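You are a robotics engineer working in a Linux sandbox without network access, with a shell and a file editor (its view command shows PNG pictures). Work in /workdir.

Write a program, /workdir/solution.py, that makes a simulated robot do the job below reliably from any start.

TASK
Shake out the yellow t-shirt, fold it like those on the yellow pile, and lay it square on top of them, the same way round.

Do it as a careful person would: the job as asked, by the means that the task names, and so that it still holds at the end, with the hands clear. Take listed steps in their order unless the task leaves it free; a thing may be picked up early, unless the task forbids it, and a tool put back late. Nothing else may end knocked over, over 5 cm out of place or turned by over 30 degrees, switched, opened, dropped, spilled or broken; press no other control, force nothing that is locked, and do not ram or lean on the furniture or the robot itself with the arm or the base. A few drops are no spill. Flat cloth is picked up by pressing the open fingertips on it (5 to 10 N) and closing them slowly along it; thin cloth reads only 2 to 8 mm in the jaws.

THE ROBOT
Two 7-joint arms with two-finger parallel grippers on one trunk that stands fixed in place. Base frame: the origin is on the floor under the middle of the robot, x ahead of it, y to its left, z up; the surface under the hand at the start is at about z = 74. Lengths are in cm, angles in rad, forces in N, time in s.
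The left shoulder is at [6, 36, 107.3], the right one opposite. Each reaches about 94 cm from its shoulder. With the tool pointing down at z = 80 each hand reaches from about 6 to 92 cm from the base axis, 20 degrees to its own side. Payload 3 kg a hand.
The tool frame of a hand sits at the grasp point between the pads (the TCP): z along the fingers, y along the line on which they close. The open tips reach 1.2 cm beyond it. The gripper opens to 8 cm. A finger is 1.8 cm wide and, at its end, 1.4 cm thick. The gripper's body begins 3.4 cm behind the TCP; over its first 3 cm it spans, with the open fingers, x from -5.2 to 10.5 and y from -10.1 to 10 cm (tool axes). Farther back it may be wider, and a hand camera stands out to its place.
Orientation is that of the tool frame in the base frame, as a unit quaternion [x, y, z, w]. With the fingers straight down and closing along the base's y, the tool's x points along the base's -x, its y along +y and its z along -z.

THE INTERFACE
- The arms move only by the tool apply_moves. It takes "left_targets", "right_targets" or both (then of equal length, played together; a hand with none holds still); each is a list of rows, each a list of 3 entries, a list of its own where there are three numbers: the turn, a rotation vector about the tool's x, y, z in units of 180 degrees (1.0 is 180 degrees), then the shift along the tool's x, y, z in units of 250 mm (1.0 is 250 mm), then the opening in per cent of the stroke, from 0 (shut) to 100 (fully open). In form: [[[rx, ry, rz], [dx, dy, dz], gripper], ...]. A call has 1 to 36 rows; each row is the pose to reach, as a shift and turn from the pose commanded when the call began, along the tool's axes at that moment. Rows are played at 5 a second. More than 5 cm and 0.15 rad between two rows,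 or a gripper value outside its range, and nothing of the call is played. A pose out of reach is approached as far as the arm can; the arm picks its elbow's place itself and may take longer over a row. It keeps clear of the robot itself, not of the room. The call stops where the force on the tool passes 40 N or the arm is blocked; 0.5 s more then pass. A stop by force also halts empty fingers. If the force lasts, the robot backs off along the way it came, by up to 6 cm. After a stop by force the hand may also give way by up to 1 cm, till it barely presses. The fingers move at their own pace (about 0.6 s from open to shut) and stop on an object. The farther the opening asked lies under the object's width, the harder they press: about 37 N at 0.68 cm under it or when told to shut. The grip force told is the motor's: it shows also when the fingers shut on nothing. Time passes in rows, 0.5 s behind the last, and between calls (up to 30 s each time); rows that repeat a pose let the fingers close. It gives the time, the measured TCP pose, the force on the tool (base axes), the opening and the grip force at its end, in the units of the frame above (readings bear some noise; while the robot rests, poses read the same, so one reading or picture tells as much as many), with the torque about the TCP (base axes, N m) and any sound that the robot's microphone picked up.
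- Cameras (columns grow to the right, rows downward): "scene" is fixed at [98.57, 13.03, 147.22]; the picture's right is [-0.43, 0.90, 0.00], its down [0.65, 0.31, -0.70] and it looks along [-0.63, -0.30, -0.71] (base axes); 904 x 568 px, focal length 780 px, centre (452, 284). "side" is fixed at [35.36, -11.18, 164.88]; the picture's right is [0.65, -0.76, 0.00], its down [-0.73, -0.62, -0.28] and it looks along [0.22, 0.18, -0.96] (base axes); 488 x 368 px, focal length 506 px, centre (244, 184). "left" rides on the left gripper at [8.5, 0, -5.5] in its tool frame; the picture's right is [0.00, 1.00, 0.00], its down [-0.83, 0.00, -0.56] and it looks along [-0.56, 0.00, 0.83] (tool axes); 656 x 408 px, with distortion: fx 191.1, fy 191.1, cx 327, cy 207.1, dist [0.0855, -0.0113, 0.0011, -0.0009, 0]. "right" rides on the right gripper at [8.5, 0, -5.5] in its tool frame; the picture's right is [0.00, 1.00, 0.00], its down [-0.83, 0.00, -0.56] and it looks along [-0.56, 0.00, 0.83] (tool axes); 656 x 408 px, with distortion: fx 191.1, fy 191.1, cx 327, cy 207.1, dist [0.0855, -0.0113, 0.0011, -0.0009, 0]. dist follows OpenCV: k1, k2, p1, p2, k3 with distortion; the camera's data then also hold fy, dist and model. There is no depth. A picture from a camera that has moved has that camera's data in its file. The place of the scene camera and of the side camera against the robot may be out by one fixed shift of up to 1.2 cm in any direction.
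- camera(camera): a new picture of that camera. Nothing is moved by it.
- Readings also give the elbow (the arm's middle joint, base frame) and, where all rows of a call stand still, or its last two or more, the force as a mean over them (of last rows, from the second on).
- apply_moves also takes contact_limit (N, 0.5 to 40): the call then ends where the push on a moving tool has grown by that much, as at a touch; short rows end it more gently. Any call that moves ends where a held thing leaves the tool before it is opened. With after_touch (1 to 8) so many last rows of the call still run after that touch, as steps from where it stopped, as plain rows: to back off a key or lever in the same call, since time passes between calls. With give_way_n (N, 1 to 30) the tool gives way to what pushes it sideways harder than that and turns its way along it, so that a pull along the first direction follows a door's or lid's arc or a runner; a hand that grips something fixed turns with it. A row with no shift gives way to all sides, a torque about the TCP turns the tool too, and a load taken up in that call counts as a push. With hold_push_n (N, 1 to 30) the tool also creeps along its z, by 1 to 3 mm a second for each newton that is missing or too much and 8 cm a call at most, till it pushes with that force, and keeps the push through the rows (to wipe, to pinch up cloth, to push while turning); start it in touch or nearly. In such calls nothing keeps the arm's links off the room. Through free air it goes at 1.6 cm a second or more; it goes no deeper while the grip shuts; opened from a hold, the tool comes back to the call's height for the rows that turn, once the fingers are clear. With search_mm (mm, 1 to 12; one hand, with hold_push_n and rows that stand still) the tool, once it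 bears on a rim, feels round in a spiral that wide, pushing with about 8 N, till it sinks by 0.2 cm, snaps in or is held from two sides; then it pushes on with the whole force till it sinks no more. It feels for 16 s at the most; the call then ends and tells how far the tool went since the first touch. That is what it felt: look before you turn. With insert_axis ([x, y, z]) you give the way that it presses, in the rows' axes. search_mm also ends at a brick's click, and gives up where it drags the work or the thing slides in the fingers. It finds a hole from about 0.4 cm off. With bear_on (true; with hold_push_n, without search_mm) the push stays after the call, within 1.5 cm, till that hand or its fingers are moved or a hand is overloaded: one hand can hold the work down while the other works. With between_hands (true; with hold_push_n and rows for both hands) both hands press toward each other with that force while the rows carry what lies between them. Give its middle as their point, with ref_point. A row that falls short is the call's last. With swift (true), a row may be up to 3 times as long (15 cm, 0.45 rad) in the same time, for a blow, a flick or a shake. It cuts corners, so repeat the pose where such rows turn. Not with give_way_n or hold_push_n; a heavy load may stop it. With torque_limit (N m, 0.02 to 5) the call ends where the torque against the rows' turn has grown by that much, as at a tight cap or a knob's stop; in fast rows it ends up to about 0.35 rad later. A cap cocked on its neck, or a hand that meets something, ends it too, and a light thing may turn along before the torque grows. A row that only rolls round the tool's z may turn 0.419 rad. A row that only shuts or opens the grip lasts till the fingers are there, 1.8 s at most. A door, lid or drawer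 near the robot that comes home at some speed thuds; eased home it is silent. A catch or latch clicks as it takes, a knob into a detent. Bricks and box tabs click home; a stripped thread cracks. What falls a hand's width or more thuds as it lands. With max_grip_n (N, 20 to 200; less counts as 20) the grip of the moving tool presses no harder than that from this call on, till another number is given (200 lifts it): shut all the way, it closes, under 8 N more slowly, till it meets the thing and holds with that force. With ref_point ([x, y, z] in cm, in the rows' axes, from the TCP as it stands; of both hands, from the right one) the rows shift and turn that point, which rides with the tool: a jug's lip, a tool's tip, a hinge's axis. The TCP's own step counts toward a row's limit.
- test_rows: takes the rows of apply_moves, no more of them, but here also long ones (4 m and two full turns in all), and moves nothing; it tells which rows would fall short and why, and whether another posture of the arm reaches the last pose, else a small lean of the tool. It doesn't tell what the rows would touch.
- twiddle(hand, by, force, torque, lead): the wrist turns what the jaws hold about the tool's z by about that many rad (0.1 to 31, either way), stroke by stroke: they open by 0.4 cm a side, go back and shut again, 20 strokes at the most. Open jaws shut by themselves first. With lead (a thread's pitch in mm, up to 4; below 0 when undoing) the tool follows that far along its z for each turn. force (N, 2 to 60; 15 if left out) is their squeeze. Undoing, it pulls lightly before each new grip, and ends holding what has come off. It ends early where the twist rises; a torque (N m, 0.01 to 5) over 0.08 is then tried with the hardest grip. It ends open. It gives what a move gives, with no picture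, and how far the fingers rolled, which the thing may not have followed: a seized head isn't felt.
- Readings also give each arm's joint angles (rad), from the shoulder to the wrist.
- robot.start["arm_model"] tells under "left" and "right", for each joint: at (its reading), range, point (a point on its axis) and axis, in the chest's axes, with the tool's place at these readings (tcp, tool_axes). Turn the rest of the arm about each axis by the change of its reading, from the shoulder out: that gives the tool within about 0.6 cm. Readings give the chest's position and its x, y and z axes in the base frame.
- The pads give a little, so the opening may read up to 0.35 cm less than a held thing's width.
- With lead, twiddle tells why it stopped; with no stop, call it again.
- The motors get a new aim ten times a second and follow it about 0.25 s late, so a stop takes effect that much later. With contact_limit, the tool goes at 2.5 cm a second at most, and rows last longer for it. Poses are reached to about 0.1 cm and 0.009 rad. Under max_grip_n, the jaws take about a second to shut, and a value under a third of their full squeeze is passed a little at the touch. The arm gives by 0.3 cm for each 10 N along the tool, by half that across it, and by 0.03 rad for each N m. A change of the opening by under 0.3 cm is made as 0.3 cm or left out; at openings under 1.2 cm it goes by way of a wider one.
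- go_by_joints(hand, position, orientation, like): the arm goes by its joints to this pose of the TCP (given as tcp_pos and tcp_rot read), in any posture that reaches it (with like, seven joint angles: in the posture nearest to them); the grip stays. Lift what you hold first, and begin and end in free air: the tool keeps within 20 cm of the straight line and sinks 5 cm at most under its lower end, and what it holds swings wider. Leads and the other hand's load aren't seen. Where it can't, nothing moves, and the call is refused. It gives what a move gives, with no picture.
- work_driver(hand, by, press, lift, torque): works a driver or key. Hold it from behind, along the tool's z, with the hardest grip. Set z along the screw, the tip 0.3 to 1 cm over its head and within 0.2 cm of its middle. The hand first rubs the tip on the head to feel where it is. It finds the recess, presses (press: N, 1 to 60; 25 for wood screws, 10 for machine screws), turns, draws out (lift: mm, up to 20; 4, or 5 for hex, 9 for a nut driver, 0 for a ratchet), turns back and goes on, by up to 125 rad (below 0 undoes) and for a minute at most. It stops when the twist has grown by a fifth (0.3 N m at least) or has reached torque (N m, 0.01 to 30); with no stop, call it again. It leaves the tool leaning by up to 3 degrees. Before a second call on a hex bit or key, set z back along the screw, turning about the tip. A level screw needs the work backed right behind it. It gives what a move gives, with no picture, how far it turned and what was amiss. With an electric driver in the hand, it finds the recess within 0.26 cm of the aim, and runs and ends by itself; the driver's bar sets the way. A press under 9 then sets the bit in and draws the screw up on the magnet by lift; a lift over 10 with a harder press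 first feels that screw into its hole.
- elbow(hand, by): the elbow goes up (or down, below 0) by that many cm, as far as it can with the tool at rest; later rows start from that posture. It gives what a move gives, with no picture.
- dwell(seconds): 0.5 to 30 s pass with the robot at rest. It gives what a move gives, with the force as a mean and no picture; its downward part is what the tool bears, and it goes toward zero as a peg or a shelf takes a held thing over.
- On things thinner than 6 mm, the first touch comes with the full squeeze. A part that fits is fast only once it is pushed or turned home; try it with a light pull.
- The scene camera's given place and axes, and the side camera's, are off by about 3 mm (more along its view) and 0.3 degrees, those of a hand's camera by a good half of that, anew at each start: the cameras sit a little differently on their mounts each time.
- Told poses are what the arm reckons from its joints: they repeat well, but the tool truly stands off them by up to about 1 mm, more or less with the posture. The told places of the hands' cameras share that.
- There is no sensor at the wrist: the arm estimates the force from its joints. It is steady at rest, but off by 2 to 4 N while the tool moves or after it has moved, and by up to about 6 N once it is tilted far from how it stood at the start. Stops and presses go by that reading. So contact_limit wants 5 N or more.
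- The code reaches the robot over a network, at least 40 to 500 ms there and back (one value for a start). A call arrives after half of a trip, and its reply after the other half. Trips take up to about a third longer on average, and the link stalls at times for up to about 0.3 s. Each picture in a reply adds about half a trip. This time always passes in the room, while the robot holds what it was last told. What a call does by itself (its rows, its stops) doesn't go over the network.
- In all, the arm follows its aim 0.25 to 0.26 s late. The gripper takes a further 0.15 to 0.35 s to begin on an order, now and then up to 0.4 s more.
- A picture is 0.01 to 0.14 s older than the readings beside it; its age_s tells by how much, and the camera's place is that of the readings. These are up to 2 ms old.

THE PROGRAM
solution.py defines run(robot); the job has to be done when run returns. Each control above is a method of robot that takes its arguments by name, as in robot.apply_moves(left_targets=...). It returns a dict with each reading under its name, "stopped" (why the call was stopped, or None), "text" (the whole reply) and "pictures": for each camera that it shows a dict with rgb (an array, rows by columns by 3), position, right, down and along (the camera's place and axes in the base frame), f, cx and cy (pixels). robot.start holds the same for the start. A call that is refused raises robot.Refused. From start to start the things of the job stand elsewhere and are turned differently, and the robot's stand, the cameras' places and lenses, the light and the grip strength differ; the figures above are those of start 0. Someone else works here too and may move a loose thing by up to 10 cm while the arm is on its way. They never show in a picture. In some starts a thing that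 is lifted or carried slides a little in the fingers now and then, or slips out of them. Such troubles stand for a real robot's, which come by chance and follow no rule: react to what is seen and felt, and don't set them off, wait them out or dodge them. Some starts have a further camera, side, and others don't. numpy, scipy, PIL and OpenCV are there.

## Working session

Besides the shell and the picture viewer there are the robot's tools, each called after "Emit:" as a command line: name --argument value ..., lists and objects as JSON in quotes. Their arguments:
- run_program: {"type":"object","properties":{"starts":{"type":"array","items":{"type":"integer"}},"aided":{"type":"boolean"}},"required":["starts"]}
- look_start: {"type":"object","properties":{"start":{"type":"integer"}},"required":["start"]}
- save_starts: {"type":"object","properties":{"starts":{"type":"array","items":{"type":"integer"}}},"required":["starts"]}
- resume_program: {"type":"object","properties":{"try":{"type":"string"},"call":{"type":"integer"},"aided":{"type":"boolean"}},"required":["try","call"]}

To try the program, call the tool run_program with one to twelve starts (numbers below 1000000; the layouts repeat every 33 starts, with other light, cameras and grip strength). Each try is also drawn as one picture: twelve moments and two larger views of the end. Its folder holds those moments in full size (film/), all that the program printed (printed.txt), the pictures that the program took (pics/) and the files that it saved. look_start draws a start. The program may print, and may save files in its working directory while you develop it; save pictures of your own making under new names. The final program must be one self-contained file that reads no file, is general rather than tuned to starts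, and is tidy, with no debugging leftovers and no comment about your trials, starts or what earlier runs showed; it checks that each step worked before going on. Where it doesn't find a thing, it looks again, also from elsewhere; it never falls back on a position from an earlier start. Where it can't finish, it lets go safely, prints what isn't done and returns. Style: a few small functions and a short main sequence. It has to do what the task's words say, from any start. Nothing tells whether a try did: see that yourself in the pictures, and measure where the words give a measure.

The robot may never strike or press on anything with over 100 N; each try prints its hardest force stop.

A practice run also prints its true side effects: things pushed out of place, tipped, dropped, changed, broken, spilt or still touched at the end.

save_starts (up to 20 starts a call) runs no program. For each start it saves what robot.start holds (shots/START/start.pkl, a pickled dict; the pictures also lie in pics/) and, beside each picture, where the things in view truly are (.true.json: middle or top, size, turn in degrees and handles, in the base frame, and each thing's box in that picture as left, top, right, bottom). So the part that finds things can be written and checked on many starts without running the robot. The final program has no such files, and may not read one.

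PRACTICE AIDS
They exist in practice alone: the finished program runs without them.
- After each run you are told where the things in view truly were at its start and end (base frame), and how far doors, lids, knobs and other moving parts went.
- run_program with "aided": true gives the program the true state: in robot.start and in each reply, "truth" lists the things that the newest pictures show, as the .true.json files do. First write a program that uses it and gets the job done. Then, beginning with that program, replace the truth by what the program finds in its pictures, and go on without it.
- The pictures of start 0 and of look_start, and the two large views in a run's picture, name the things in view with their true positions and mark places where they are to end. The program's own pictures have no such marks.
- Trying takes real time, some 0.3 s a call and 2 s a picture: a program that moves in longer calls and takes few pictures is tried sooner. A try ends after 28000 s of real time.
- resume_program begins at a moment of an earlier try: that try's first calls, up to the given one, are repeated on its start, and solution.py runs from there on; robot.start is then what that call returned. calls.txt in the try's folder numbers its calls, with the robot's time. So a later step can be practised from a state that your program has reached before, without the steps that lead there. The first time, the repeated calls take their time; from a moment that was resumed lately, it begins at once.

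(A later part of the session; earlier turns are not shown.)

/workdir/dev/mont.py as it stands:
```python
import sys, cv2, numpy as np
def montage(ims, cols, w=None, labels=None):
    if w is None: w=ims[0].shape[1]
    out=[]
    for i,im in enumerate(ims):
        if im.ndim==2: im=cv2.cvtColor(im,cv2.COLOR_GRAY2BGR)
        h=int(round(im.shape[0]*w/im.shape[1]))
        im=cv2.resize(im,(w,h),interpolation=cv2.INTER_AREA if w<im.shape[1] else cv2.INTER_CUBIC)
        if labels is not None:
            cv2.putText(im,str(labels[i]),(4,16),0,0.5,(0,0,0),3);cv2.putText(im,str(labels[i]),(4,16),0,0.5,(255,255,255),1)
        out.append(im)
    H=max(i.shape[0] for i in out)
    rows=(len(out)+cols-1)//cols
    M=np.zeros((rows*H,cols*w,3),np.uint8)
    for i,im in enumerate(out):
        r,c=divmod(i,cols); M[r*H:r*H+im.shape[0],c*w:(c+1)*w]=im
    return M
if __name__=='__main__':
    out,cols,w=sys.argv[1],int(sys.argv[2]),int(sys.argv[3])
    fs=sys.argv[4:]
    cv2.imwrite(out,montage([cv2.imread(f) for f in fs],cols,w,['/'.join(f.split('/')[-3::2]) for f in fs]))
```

View /workdir/viz/s0.png

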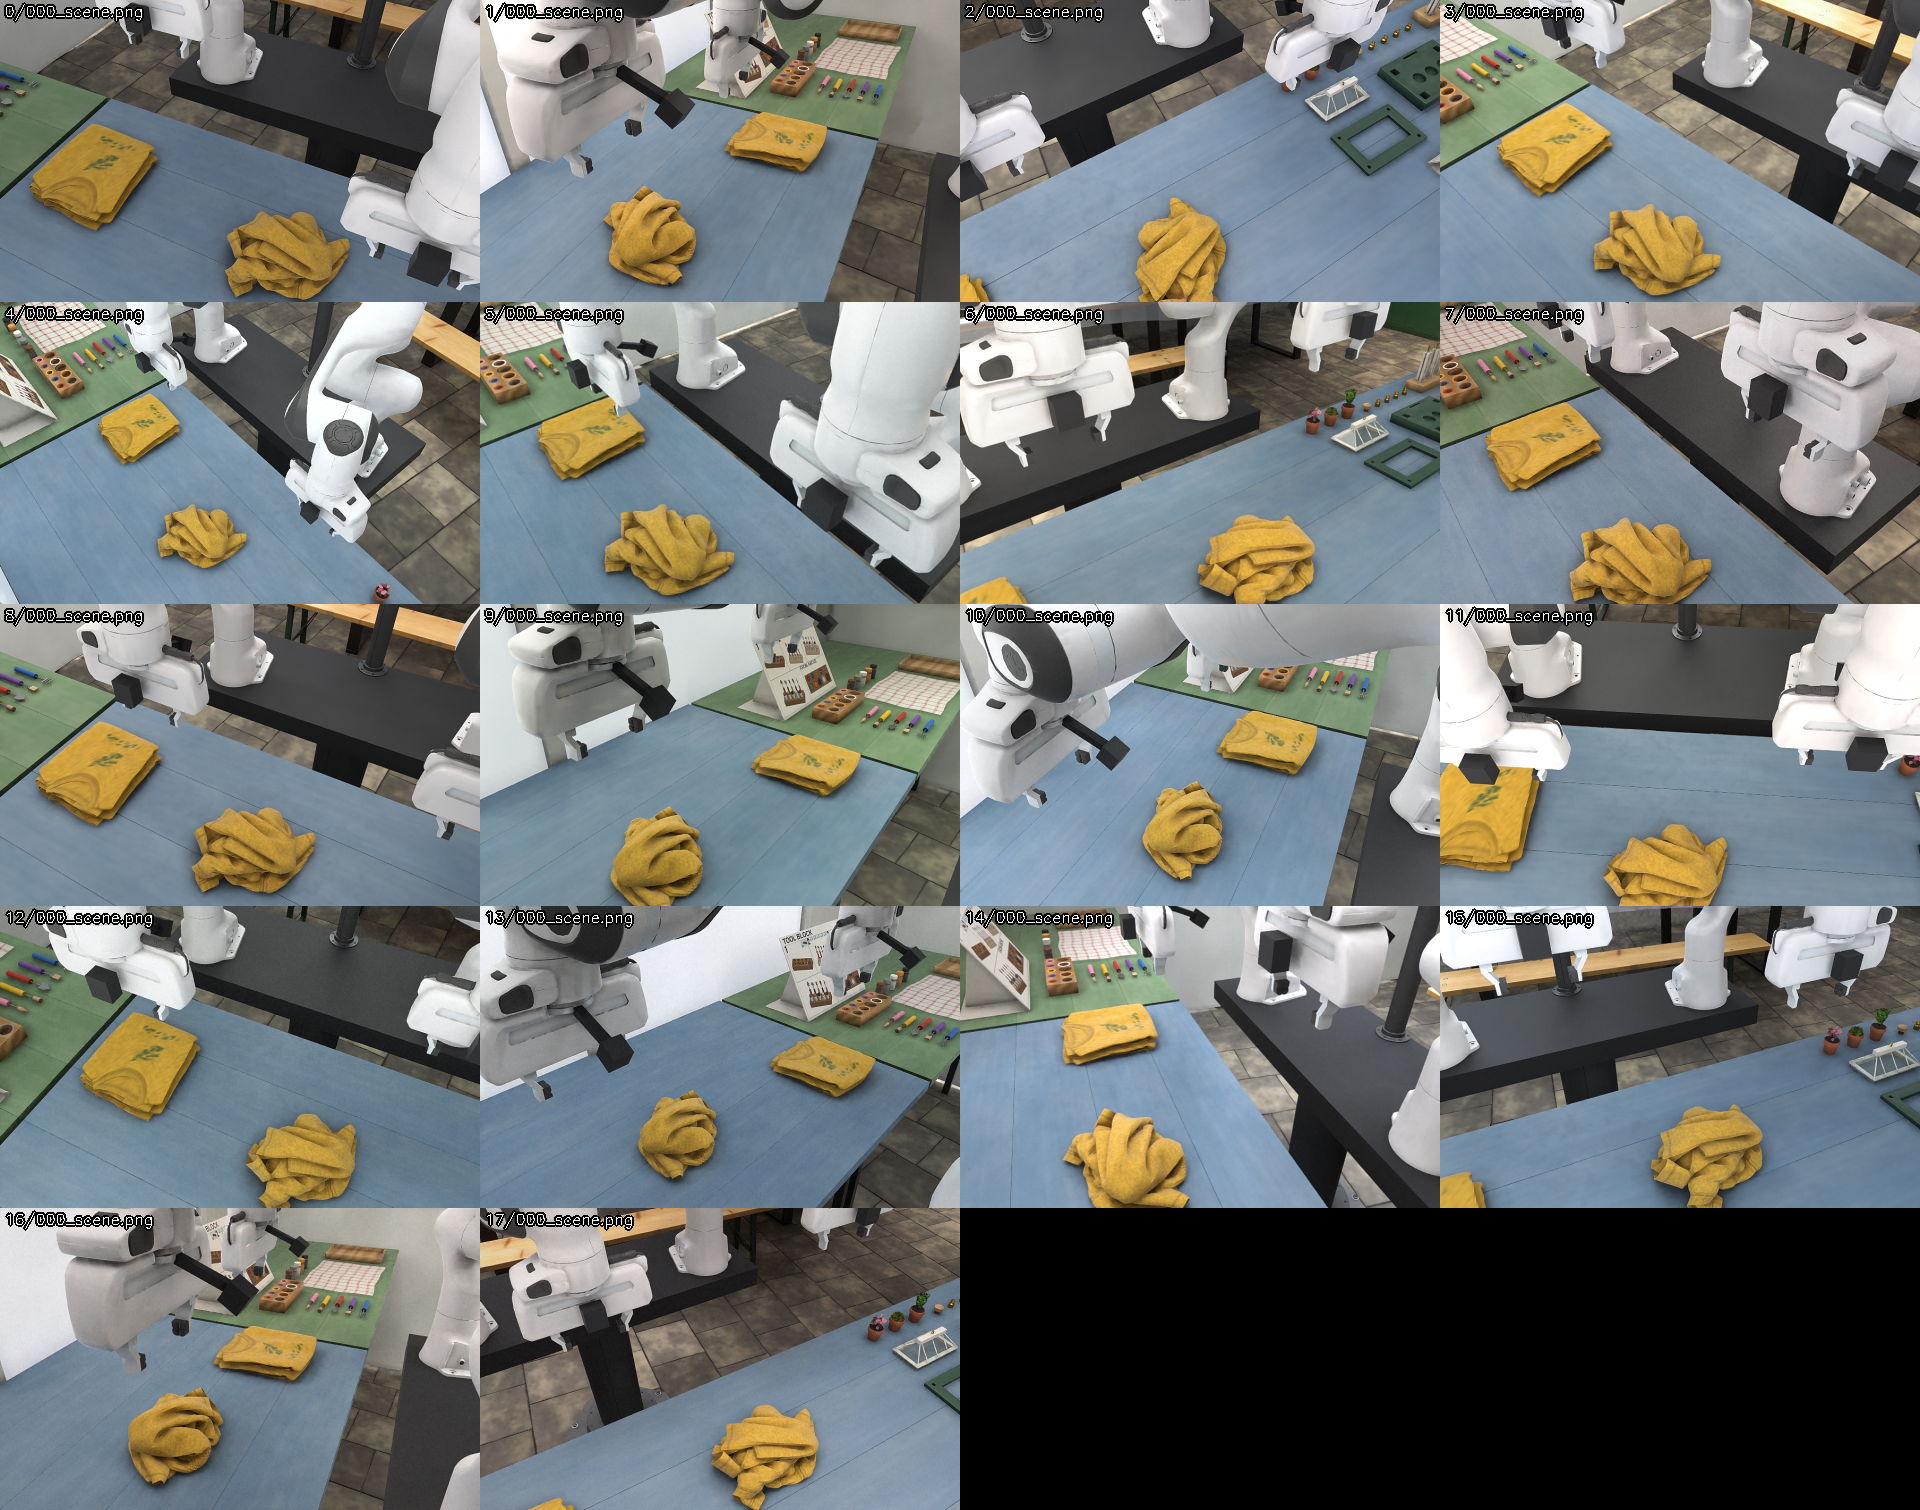

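View /workdir/viz/s1.png

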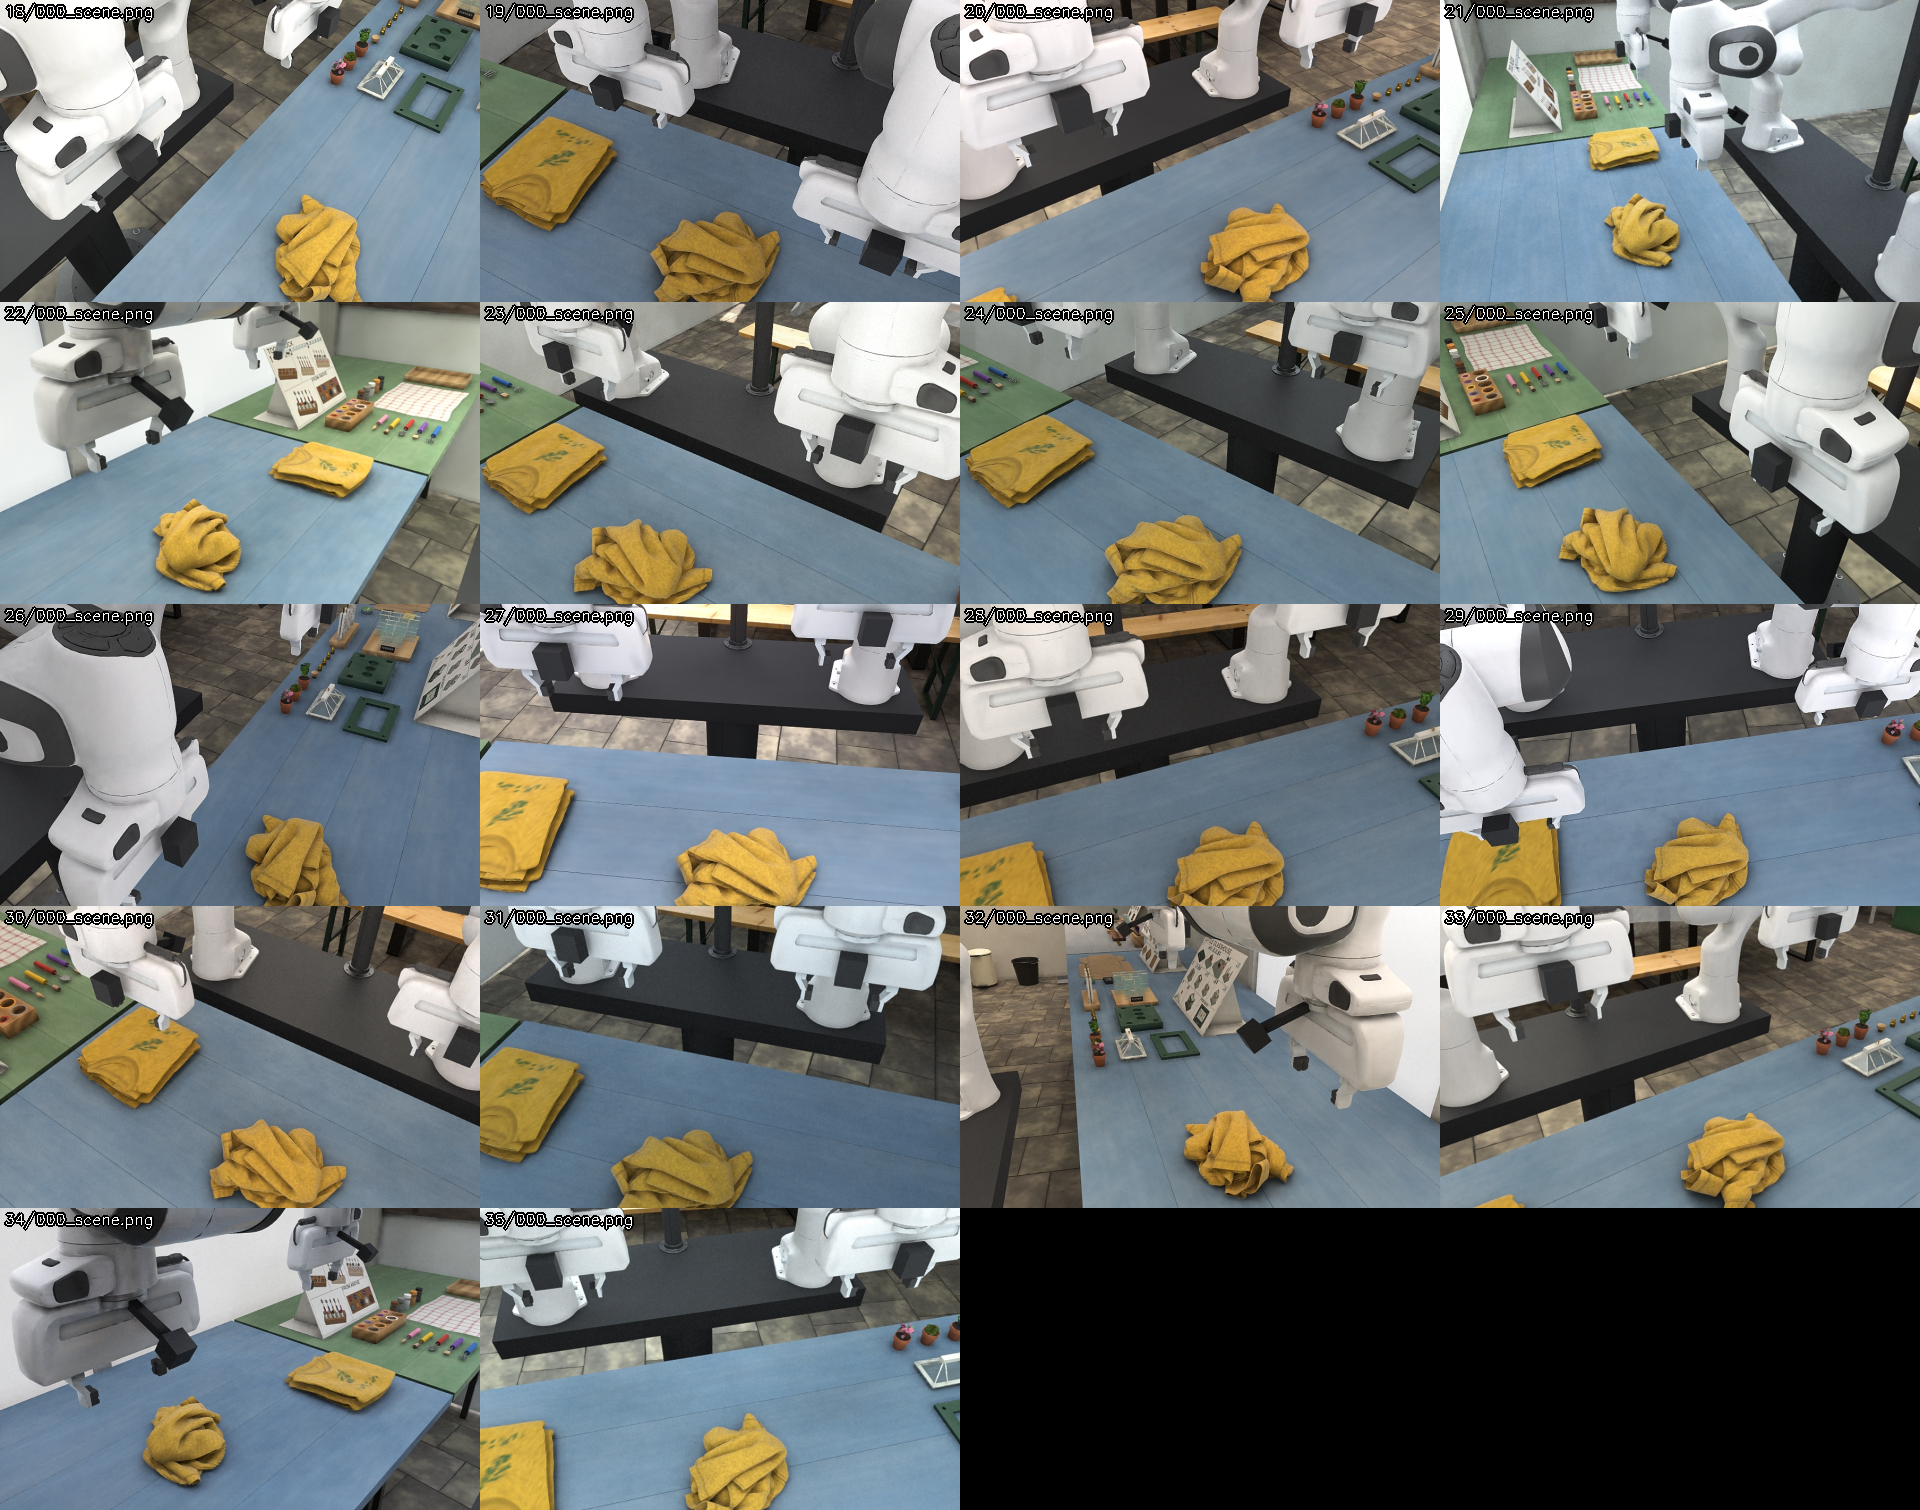

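```bash
cd /workdir; python3 - <<'EOF'
import json,pickle,glob,numpy as np
for i in range(33):
    th={}
    for f in glob.glob(f'shots/{i}/pics/*.true.json'):
        for t in json.load(open(f))['things']:
            th[(t['name'],tuple(t['centre']))]=t
    s=[t for t in th.values() if t['name']=='yellow t-shirt'][0]
    p=[t for t in th.values() if t['name'].startswith('folded') and t['centre'][2]>77][0]
    c=np.array(s['centre'])
    n=np.array(s['neck'])-c
    print(i,'rel pile',np.round(c-p['centre'],1)[:2],'neck ang',round(np.degrees(np.arctan2(n[1],n[0]))),'r',round(np.hypot(*n[:2]),1),s['top_z'],np.round(np.array(s['own_corners'])-c,1)[:,:2].tolist())
EOF
python3 dev/mont.py viz/s0.png 4 480 $(for i in $(seq 0 15); do echo shots/$i/pics/000_side.png; done)
python3 dev/mont.py viz/s1.png 3 656 $(for i in $(seq 0 5); do echo shots/$i/pics/000_left.png shots/$i/pics/000_right.png; done)
```

```text
0 rel pile [ 1.6 45.9] neck ang -18 r 10.2 82.8 [[-7.6, 2.7], [-1.3, -2.7], [-1.8, -8.4], [-4.8, 9.3]]
1 rel pile [11.5 45.9] neck ang 3 r 10.1 82.8 [[-8.1, -0.4], [-0.2, -3.1], [1.4, -8.6], [-8.0, 6.8]]
2 rel pile [ 7.8 43.4] neck ang 11 r 10.2 82.8 [[-7.9, -1.3], [0.2, -3.1], [2.5, -8.3], [-8.7, 5.8]]
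3 rel pile [ 5.5 38.8] neck ang -25 r 10.2 82.8 [[-7.2, 3.5], [-1.6, -2.6], [-2.8, -8.1], [-3.7, 9.8]]
4 rel pile [ 8.9 46.1] neck ang -6 r 10.2 82.8 [[-8.0, 1.0], [-0.8, -3.0], [-0.1, -8.7], [-6.7, 8.1]]
5 rel pile [ 4.1 41.1] neck ang -12 r 10.2 82.8 [[-7.8, 1.9], [-1.0, -2.9], [-0.9, -8.6], [-5.8, 8.8]]
6 rel pile [10.  45.1] neck ang -34 r 10.2 82.8 [[-6.6, 4.6], [-2.1, -2.3], [-4.1, -7.6], [-2.2, 10.3]]
7 rel pile [ 1.3 42.2] neck ang -1 r 10.1 82.8 [[-8.1, 0.4], [-0.5, -3.0], [0.6, -8.6], [-7.4, 7.5]]
8 rel pile [ 2.6 40.1] neck ang -14 r 10.2 82.8 [[-7.8, 2.0], [-1.1, -2.9], [-1.1, -8.6], [-5.6, 8.8]]
9 rel pile [ 6.5 50. ] neck ang -5 r 10.1 82.8 [[-8.1, 0.8], [-0.7, -3.1], [0.1, -8.7], [-6.9, 7.9]]
10 rel pile [ 7.3 38.3] neck ang -26 r 10.2 82.8 [[-7.2, 3.6], [-1.6, -2.6], [-2.8, -8.1], [-3.6, 9.9]]
11 rel pile [11.2 38.8] neck ang -20 r 10.2 82.8 [[-7.5, 2.9], [-1.4, -2.7], [-2.0, -8.3], [-4.6, 9.5]]
12 rel pile [ 7.  42.4] neck ang 5 r 10.1 82.8 [[-8.0, -0.6], [-0.2, -3.1], [1.5, -8.5], [-8.1, 6.7]]
13 rel pile [ 8.5 47.1] neck ang -7 r 10.3 82.8 [[-7.9, 1.1], [-0.7, -3.0], [-0.1, -8.7], [-6.5, 8.2]]
14 rel pile [ 4.1 46. ] neck ang -23 r 10.2 82.8 [[-7.4, 3.2], [-1.5, -2.7], [-2.4, -8.3], [-4.1, 9.6]]
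15 rel pile [ 0.6 47.2] neck ang -16 r 10.2 82.8 [[-7.7, 2.4], [-1.2, -2.8], [-1.5, -8.5], [-5.2, 9.1]]
16 rel pile [ 5.7 39.1] neck ang -38 r 10.1 82.8 [[-6.3, 5.0], [-2.2, -2.2], [-4.6, -7.3], [-1.5, 10.4]]
17 rel pile [-1.6 46. ] neck ang -38 r 10.1 82.8 [[-6.3, 5.1], [-2.2, -2.1], [-4.6, -7.3], [-1.5, 10.4]]
18 rel pile [ 5.  41.3] neck ang -13 r 10.3 82.8 [[-7.8, 1.9], [-1.0, -2.9], [-1.0, -8.6], [-5.6, 8.8]]
19 rel pile [ 5. 41.] neck ang -6 r 10.2 82.8 [[-8.0, 0.9], [-0.8, -3.0], [0.0, -8.7], [-6.8, 8.0]]
20 rel pile [ 6.9 48.5] neck ang -25 r 10.2 82.8 [[-7.2, 3.5], [-1.6, -2.6], [-2.8, -8.2], [-3.7, 9.8]]
21 rel pile [ 3.5 45.3] neck ang -39 r 10.1 82.8 [[-6.2, 5.1], [-2.2, -2.1], [-4.7, -7.2], [-1.3, 10.5]]
22 rel pile [ 7.6 45.6] neck ang 8 r 10.2 82.8 [[-8.0, -0.9], [0.0, -3.0], [2.0, -8.4], [-8.5, 6.3]]
23 rel pile [ 9.6 38.5] neck ang -28 r 10.2 82.8 [[-7.0, 4.0], [-1.8, -2.4], [-3.3, -7.9], [-3.1, 10.1]]
24 rel pile [ 3.1 44.7] neck ang 7 r 10.2 82.8 [[-8.0, -0.9], [0.0, -3.0], [2.0, -8.4], [-8.4, 6.3]]
25 rel pile [ 0.  40.4] neck ang -21 r 10.2 82.8 [[-7.4, 2.9], [-1.4, -2.7], [-2.2, -8.4], [-4.4, 9.5]]
26 rel pile [ 5.2 38.8] neck ang -7 r 10.2 82.8 [[-7.9, 1.2], [-0.8, -3.0], [-0.2, -8.6], [-6.5, 8.2]]
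27 rel pile [ 6.5 44.8] neck ang -34 r 10.2 82.8 [[-6.6, 4.6], [-2.1, -2.3], [-4.1, -7.6], [-2.1, 10.3]]
28 rel pile [ 8.3 38.8] neck ang -13 r 10.3 82.8 [[-7.8, 1.9], [-1.1, -2.9], [-1.1, -8.6], [-5.6, 8.8]]
29 rel pile [ 7.4 37.4] neck ang -7 r 10.2 82.8 [[-8.0, 1.0], [-0.8, -3.0], [-0.1, -8.6], [-6.7, 8.1]]
30 rel pile [ 8.1 40.7] neck ang -24 r 10.2 82.8 [[-7.3, 3.4], [-1.6, -2.6], [-2.7, -8.2], [-3.8, 9.8]]
31 rel pile [ 8.6 37.9] neck ang -16 r 10.2 82.8 [[-7.6, 2.4], [-1.2, -2.8], [-1.6, -8.5], [-5.1, 9.2]]
32 rel pile [ 5.3 39.2] neck ang -26 r 10.2 82.8 [[-7.1, 3.7], [-1.7, -2.5], [-3.0, -8.1], [-3.4, 9.9]]
```

View /workdir/viz/s0.png

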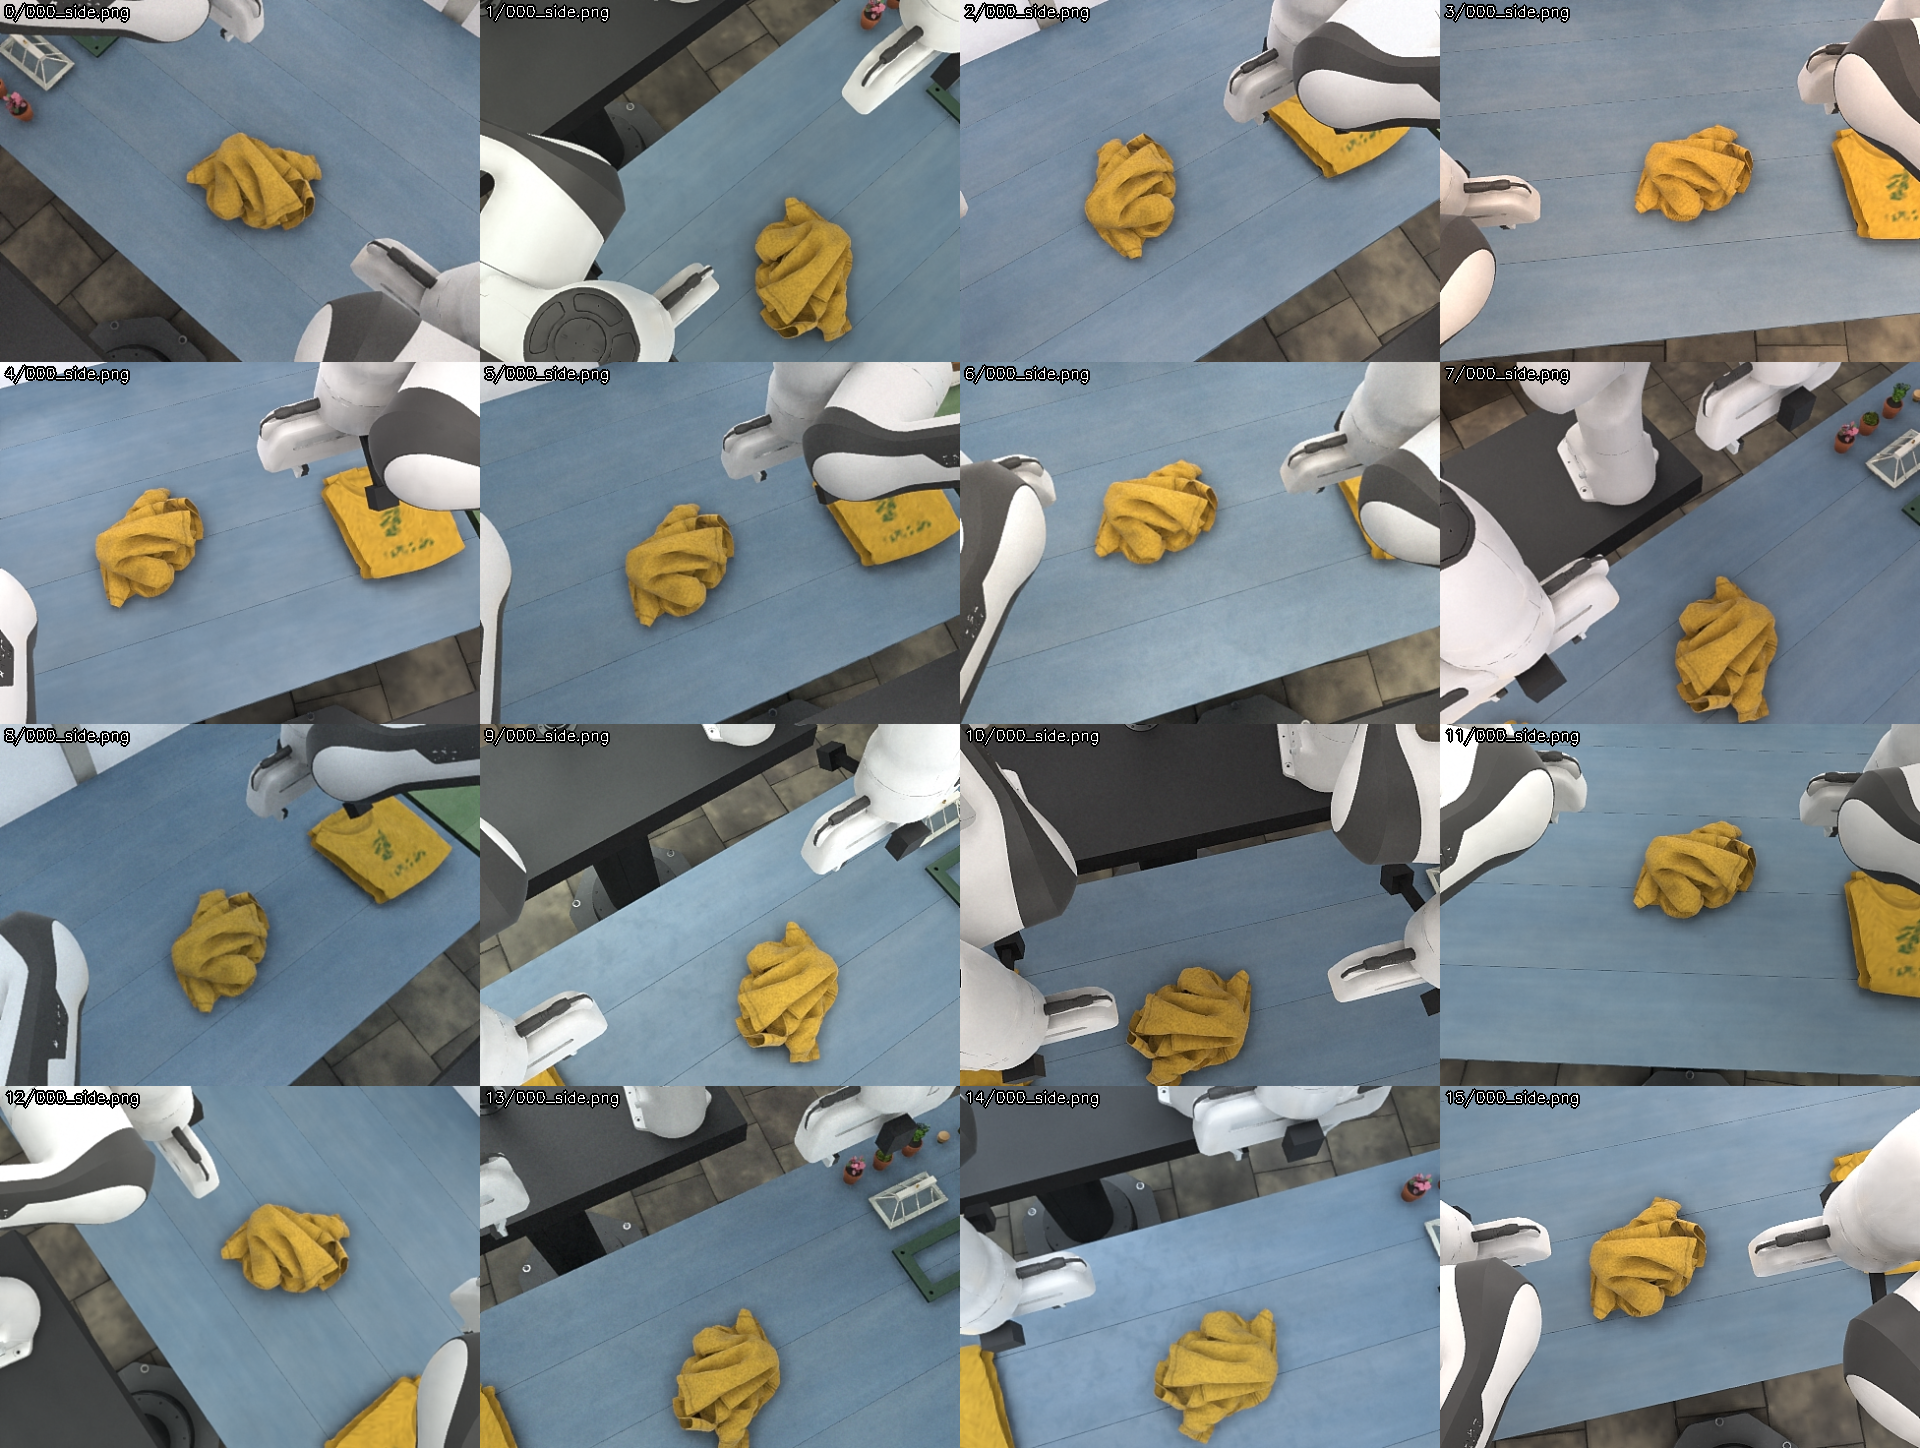

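```bash
cd /workdir; cat > dev/lib0.py <<'EOF'
import time, pickle
import cv2
import numpy as np
from scipy.spatial.transform import Rotation as Rot, Slerp

HANDS = ("left", "right")
DOWN = Rot.from_quat([0, 1, 0, 0])

def down(yaw=0.0, pitch=0.0, roll=0.0):
    """Fingers down, turned by yaw about the vertical; pitch>0 leans the fingers forward."""
    return Rot.from_euler("z", yaw) * Rot.from_euler("y", -pitch) * Rot.from_euler("x", roll) * DOWN

class Bot:
    def __init__(self, robot):
        self.robot = robot
        self.r = robot.start
        self.pos = {h: np.array(self.r[h + "_tcp_pos"], float) for h in HANDS}
        self.rot = {h: Rot.from_quat(self.r[h + "_tcp_rot"]) for h in HANDS}
        self.grip = {h: (0.0 if self.r[h + "_finger_force"] > 10 else min(100.0, self.r[h + "_opening"] / 8 * 100)) for h in HANDS}
        self.n = 0
        self.t0 = time.time()

    def tcp(self, h):
        return np.array(self.r[h + "_tcp_pos"], float)

    def play(self, paths, **kw):
        """paths: hand -> list of (pos, rot, grip)"""
        n = max(len(p) for p in paths.values())
        for a in range(0, n, 36):
            args = {}
            for h, p in paths.items():
                p = list(p) + [p[-1]] * (n - len(p))
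                inv = self.rot[h].inv()
                args[h + "_targets"] = [[((inv * r).as_rotvec() / np.pi).tolist(), (inv.apply(x - self.pos[h]) / 25).tolist(), float(g)] for x, r, g in p[a:a + 36]]
                last = p[a:a + 36][-1]
                args[h] = last
            lasts = {h: args.pop(h) for h in paths}
            self.r = r = self.robot.apply_moves(**args, **kw)
            self.n += 1
            for h, (x, q, g) in lasts.items():
                self.grip[h] = g
                if r["stopped"] or "hold_push_n" in kw or np.linalg.norm(self.tcp(h) - x) > 1.0:
                    self.pos[h], self.rot[h] = self.tcp(h), Rot.from_quat(r[h + "_tcp_rot"])
                else:
                    self.pos[h], self.rot[h] = np.array(x, float), q
            print(f"[{self.n}] t={r['t']:.1f} wall={time.time()-self.t0:.0f}", r["stopped"], *[f"{h[0]}:{r[h+'_tcp_pos']} F{r[h+'_contact_force']} o{r[h+'_opening']}" for h in paths], list(r["pictures"]))
            if r["stopped"]:
                print(r["text"])
                break
        return r

    def move(self, step=4.5, turn=0.14, hold=0, **kw):
        """left=[(pos, rot, grip), ...] way points; None keeps"""
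        ways = {h: kw.pop(h) for h in HANDS if h in kw}
        ways = {h: (w if isinstance(w, list) else [w]) for h, w in ways.items()}
        cur = {h: (self.pos[h], self.rot[h], self.grip[h]) for h in ways}
        paths = {h: [] for h in ways}
        for i in range(max(len(w) for w in ways.values())):
            nxt = {}
            for h, w in ways.items():
                t = (tuple(w[min(i, len(w) - 1)]) + (None, None))[:3]
                nxt[h] = tuple(c if v is None else v for c, v in zip(cur[h], t))
            n = max(1, *[int(np.ceil(max(np.linalg.norm(np.array(nxt[h][0]) - cur[h][0]) / step, (cur[h][1].inv() * nxt[h][1]).magnitude() / turn) - 1e-6)) for h in ways])
            for h in ways:
                rv = (cur[h][1].inv() * nxt[h][1]).as_rotvec()
                for k in range(1, n + 1):
                    s = k / n
                    paths[h].append((cur[h][0] + s * (np.array(nxt[h][0], float) - cur[h][0]), cur[h][1] * Rot.from_rotvec(s * rv), cur[h][2] + s * (nxt[h][2] - cur[h][2])))
                cur[h] = (np.array(nxt[h][0], float), nxt[h][1], nxt[h][2])
        for h in ways:
            paths[h] += [paths[h][-1]] * hold
        return self.play(paths, **kw)

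    def look(self, cam):
        r = self.robot.camera(camera=cam)
        self.n += 1
        self.last_look = r
        for t in r.get("truth", []) if isinstance(r.get("truth"), list) else []:
            if t["name"] == "yellow t-shirt":
                print("   truth", {k: v for k, v in t.items() if k not in ("name", "box")})
        print(f"[{self.n}] look {cam} t={r['t']:.1f} wall={time.time()-self.t0:.0f}")
        return r["pictures"][cam]
EOF
cat > dev/e1.py <<'EOF'
def run(robot):
    b = Bot(robot)
    print(type(robot.start.get("truth")), robot.start.get("truth"))
    b.move(left=([62, 2.6, 92], down(0, -0.45)), right=([62, -43, 92], down(0, -0.45)))
    print(b.r["text"])
    b.look("left"); b.look("right")
    b.move(left=([50, 0, 100], down(0, 0)), right=([55, -45, 115], down(0, 0)))
    b.look("left")
    # grab the far tip
    b.move(left=[([67.3, -0.6, 85], down(0, 0), 60), ([67.3, -0.6, 77], None, 60)])
    b.look("left")
    b.move(left=([67.3, -0.6, 74.5],), step=0.5, contact_limit=6)
    b.move(left=[(None, None, 40), (None, None, 20), (None, None, 0)], hold=3)
    b.move(left=([55, 5, 140],), hold=5)
    for c in ("scene", "side", "left"): b.look(c)
    b.move(right=([45, -40, 105], down(1.3, 1.0)))
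    b.look("right")
EOF
cat dev/lib0.py dev/e1.py > solution.py
```

```text
(no output)
```

Emit:
run_program --starts '[0]' --aided true

```text
start 0: the program crashed; ended at 4 s after 2 calls; force stops 0; side effects: none; picture: runs/003_start0/film.png
truly, at the start (base frame, cm): yellow t-shirt middle [57.6, 2.6, 77.0], its own corners (two of the hem, then the upper outer ends) [[50.0, 5.3, 74.2], [56.3, -0.1, 74.5], [55.8, -5.8, 74.1], [52.8, 11.9, 74.1]], the middle of its top edge [67.3, -0.6, 74.9], 18% lying open; folded yellow t-shirt middle [56.0, -43.3, 77.1], turned -89.0 degrees; folded yellow t-shirt middle [56.8, -42.8, 75.0], turned -91.0 degrees; eaves frame middle [63.0, 54.0, 74.5], turned -90.0 degrees; potted nerve plant middle [39.0, 46.5, 77.3], turned -90.0 degrees; glasshouse roof middle [49.0, 54.0, 77.3], turned -90.0 degrees
truly, at the end (base frame, cm): yellow t-shirt middle [57.6, 2.6, 77.0], its own corners (two of the hem, then the upper outer ends) [[50.0, 5.3, 74.2], [56.3, -0.1, 74.5], [55.8, -5.8, 74.1], [52.8, 11.9, 74.1]], the middle of its top edge [67.3, -0.6, 74.9], 18% lying open; folded yellow t-shirt middle [56.0, -43.3, 77.1], turned -89.0 degrees; folded yellow t-shirt middle [56.8, -42.8, 75.0], turned -91.0 degrees
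 [67.3, -0.6, 74.9]}, {'name': 'folded yellow t-shirt', 'centre': [56.0, -43.3, 77.1], 'size': [21.5, 24.4, 2.1], 'yaw': -89.0, 'tilt': 0, 'foot_top_z': [76.1, 78.1]}, {'name': 'folded yellow t-shirt', 'centre': [56.8, -42.8, 75.0], 'size': [21.5, 24.4, 2.1], 'yaw': -91.0, 'tilt': 0, 'foot_top_z': [73.8, 76.2]}, {'name': 'eaves frame', 'centre': [63.0, 54.0, 74.5], 'size': [18.8, 12.2, 1.0], 'yaw': -90.0, 'tilt': 0, 'foot_top_z': [74.0, 75.0]}, {'name': 'potted nerve plant', 'centre': [39.0, 46.5, 77.3], 'size': [3.8, 3.8, 6.7], 'yaw': -90.0, 'tilt': 0, 'foot_top_z': [74.0, 80.7]}, {'name': 'glasshouse roof', 'centre': [49.0, 54.0, 77.3], 'size': [14.4, 7.8, 6.7], 'yaw': -90.0, 'tilt': 0, 'foot_top_z': [74.0, 80.7]}]
[1] t=3.0 wall=2 None l:[61.96, 2.57, 91.96] F[-0.2, 0.4, 1.0] o7.99 r:[61.95, -42.98, 92.09] F[0.9, 0.0, 1.5] o7.99 []
t: 3.0
left_tcp_pos: [61.96, 2.57, 91.96]
left_tcp_rot: [0.001, 0.975, 0.0, -0.222]
left_contact_force: [-0.2, 0.4, 1.0]
left_moment: [-0.15, -0.04, 0.01]
left_opening: 7.99
left_finger_force: 0.1
left_joint angles: [0.328, 0.745, 0.208, 1.339, 0.073, 1.466, 0.487]
left_elbow: [31.29, 25.6, 125.1]
right_tcp_pos: [61.95, -42.98, 92.09]
right_tcp_rot: [-0.001, 0.975, 0.001, -0.222]
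right_contact_force: [0.9, 0.0, 1.5]
right_moment: [-0.15, 0.02, 0.18]
right_opening: 7.99
right_finger_force: 0.1
right_joint angles: [-0.068, 0.482, -0.047, 1.747, -0.028, 1.36, -0.105]
right_elbow: [27.9, -37.91, 131.49]
left joints allow a turn about the tool's z of: [4.538, -1.745]
right joints allow a turn about the tool's z of: [2.269, -4.189]
chest position: [-0.01, -0.01, 107.29]
chest axes: [[1.0, 0.0, 0.0], [0.0, 1.0, 0.0], [0.0, 0.0, 1.0]]
   truth {'centre': [57.6, 2.6, 77.0], 'corners': [[49.0, 12.8, 75.5], [55.8, -7.8, 75.3], [68.6, -1.8, 74.6], [58.4, 12.7, 74.9]], 'top_z': 82.8, 'own_corners': [[50.0, 5.3, 74.2], [56.3, -0.1, 74.5], [55.8, -5.8, 74.1], [52.8, 11.9, 74.1]], 'lies_open': 0.18, 'neck': [67.3, -0.6, 74.9]}
Traceback (most recent call last):
  File "solution.py", line 88, in run
    b.look("left"); b.look("right")
    ~~~~~~^^^^^^^^
  File "solution.py", line 81, in look
    print(f"[{self.n}] look {cam} t={r['t']:.1f} wall={time.time()-self.t0:.0f}")
                                     ~^^^^^
KeyError: 't'
```

```bash
cd /workdir; sed -i "s/look {cam} t={r\['t'\]:.1f} wall/look {cam} wall/" dev/lib0.py; sed -i 's/^    print(type(robot.start.get.*$//; s/^    print(b.r\["text"\])//' dev/e1.py; sed -i 's/    b.look("left"); b.look("right")/    b.look("left"); b.look("right"); print(b.last_look.keys(), b.last_look["text"])/' dev/e1.py; cat dev/lib0.py dev/e1.py > solution.py
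```

```text
(no output)
```

Emit:
run_program --starts '[0]' --aided true

```text
start 0: the program ran to its end; ended at 30 s after 15 calls; force stops 0; side effects: party tee is still touched; picture: runs/004_start0/film.png
truly, at the start (base frame, cm): yellow t-shirt middle [57.6, 2.6, 77.0], its own corners (two of the hem, then the upper outer ends) [[50.0, 5.3, 74.2], [56.3, -0.1, 74.5], [55.8, -5.8, 74.1], [52.8, 11.9, 74.1]], the middle of its top edge [67.3, -0.6, 74.9], 18% lying open; folded yellow t-shirt middle [56.0, -43.3, 77.1], turned -89.0 degrees; folded yellow t-shirt middle [56.8, -42.8, 75.0], turned -91.0 degrees; eaves frame middle [63.0, 54.0, 74.5], turned -90.0 degrees; potted nerve plant middle [39.0, 46.5, 77.3], turned -90.0 degrees; glasshouse roof middle [49.0, 54.0, 77.3], turned -90.0 degrees
truly, at the end (base frame, cm): yellow t-shirt middle [54.2, 5.1, 111.4], its own corners (two of the hem, then the upper outer ends) [[56.6, 4.6, 87.6], [53.2, 4.9, 88.6], [54.5, 11.0, 112.8], [53.6, 5.1, 111.1]], the middle of its top edge [54.2, 4.7, 139.1], 9% lying open; folded yellow t-shirt middle [56.0, -43.3, 77.1], turned -89.0 degrees; folded yellow t-shirt middle [56.8, -42.8, 75.0], turned -91.0 degrees
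 tool got l:[67.34, -0.63, 75.71] F[0.8, -0.4, 3.0] o4.77 []
t: 14.4
left_tcp_pos: [67.34, -0.63, 75.71]
left_tcp_rot: [-0.002, 1.0, -0.002, -0.002]
left_contact_force: [0.8, -0.4, 3.0]
left_moment: [-0.09, 0.17, -0.06]
left_opening: 4.77
left_finger_force: 0.5
left_joint angles: [0.431, 0.958, 0.133, 1.44, -0.15, 0.754, 0.62]
left_elbow: [33.31, 22.29, 118.8]
right_tcp_pos: [55.04, -45.02, 114.96]
right_tcp_rot: [0.002, 1.0, -0.002, 0.0]
right_contact_force: [1.1, 0.9, 1.2]
right_moment: [-0.11, 0.21, 0.16]
right_opening: 7.99
right_finger_force: 0.2
right_joint angles: [-0.099, -0.194, -0.075, 2.084, -0.019, 1.25, -0.164]
right_elbow: [7.88, -36.8, 139.9]
left joints allow a turn about the tool's z of: [4.712, -1.92]
chest position: [-0.02, -0.01, 107.29]
chest axes: [[1.0, 0.0, 0.0001], [0.0, 1.0, 0.0], [-0.0001, 0.0, 1.0]]
stopped in row 5 (left hand): the force on the tool changed by as much as was asked; the commanded pose now lies on the row's line, as far along as the tool got
[9] t=17.6 wall=46 None l:[67.25, -0.63, 75.66] F[0.8, -0.6, 3.1] o0.22 []
[10] t=22.1 wall=71 None l:[54.79, 4.79, 139.14] F[-0.2, 0.2, -0.3] o0.22 []
   truth {'centre': [54.3, 5.6, 111.4], 'corners': [[49.5, 11.6, 109.7], [51.1, -0.5, 93.6], [63.0, 4.9, 111.7], [56.0, 13.5, 111.4]], 'top_z': 139.0, 'own_corners': [[56.9, 6.0, 87.6], [53.6, 6.1, 88.6], [54.3, 11.7, 112.9], [53.7, 5.6, 111.1]], 'lies_open': 0.09, 'neck': [54.1, 4.7, 139.0]}
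[11] look scene wall=76
   truth {'centre': [54.0, 4.8, 111.4], 'corners': [[49.6, 10.9, 109.5], [51.4, -2.7, 87.8], [62.5, 4.1, 111.5], [55.7, 12.9, 111.2]], 'top_z': 139.0, 'own_corners': [[56.3, 3.7, 87.6], [53.0, 4.1, 88.6], [54.3, 10.8, 112.8], [53.5, 4.8, 111.1]], 'lies_open': 0.09, 'neck': [54.1, 4.7, 139.0]}
[12] look side wall=79
   truth {'centre': [54.2, 5.3, 111.4], 'corners': [[50.1, 11.8, 109.7], [51.3, -1.4, 90.0], [62.8, 3.9, 111.6], [56.4, 13.1, 111.3]], 'top_z': 139.0, 'own_corners': [[56.7, 4.9, 87.6], [53.4, 5.5, 88.6], [54.8, 11.2, 112.8], [53.6, 5.4, 111.1]], 'lies_open': 0.09, 'neck': [54.1, 4.7, 139.0]}
[13] look left wall=83
[14] t=28.6 wall=98 None r:[44.95, -40.06, 104.95] F[0.0, -1.4, 1.6] o7.99 []
   truth {'centre': [54.2, 5.1, 111.4], 'corners': [[48.7, 9.5, 100.2], [51.6, -2.1, 88.9], [62.7, 4.2, 111.6], [56.0, 13.0, 111.3]], 'top_z': 139.1, 'own_corners': [[56.6, 4.6, 87.6], [53.2, 4.9, 88.6], [54.5, 11.0, 112.8], [53.6, 5.1, 111.1]], 'lies_open': 0.09, 'neck': [54.2, 4.7, 139.1]}
[15] look right wall=102
```

```bash
cd /workdir; ls -R runs | tail -50
```

```text
002_left.json
002_left.png

runs/004_start0:
calls.txt
film
film.png
pics
printed.txt
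solution.py

runs/004_start0/film:
00_0s.png
01_7s.png
02_7s.png
03_14s.png
04_14s.png
05_22s.png
06_22s.png
07_23s.png
08_23s.png
09_29s.png
10_29s.png
11_30s.png

runs/004_start0/pics:
000_left.json
000_left.png
000_right.json
000_right.png
000_scene.json
000_scene.png
000_side.json
000_side.png
002_left.json
002_left.png
003_right.json
003_right.png
006_left.json
006_left.png
008_left.json
008_left.png
014_scene.json
014_scene.png
015_side.json
015_side.png
016_left.json
016_left.png
019_right.json
019_right.png
```

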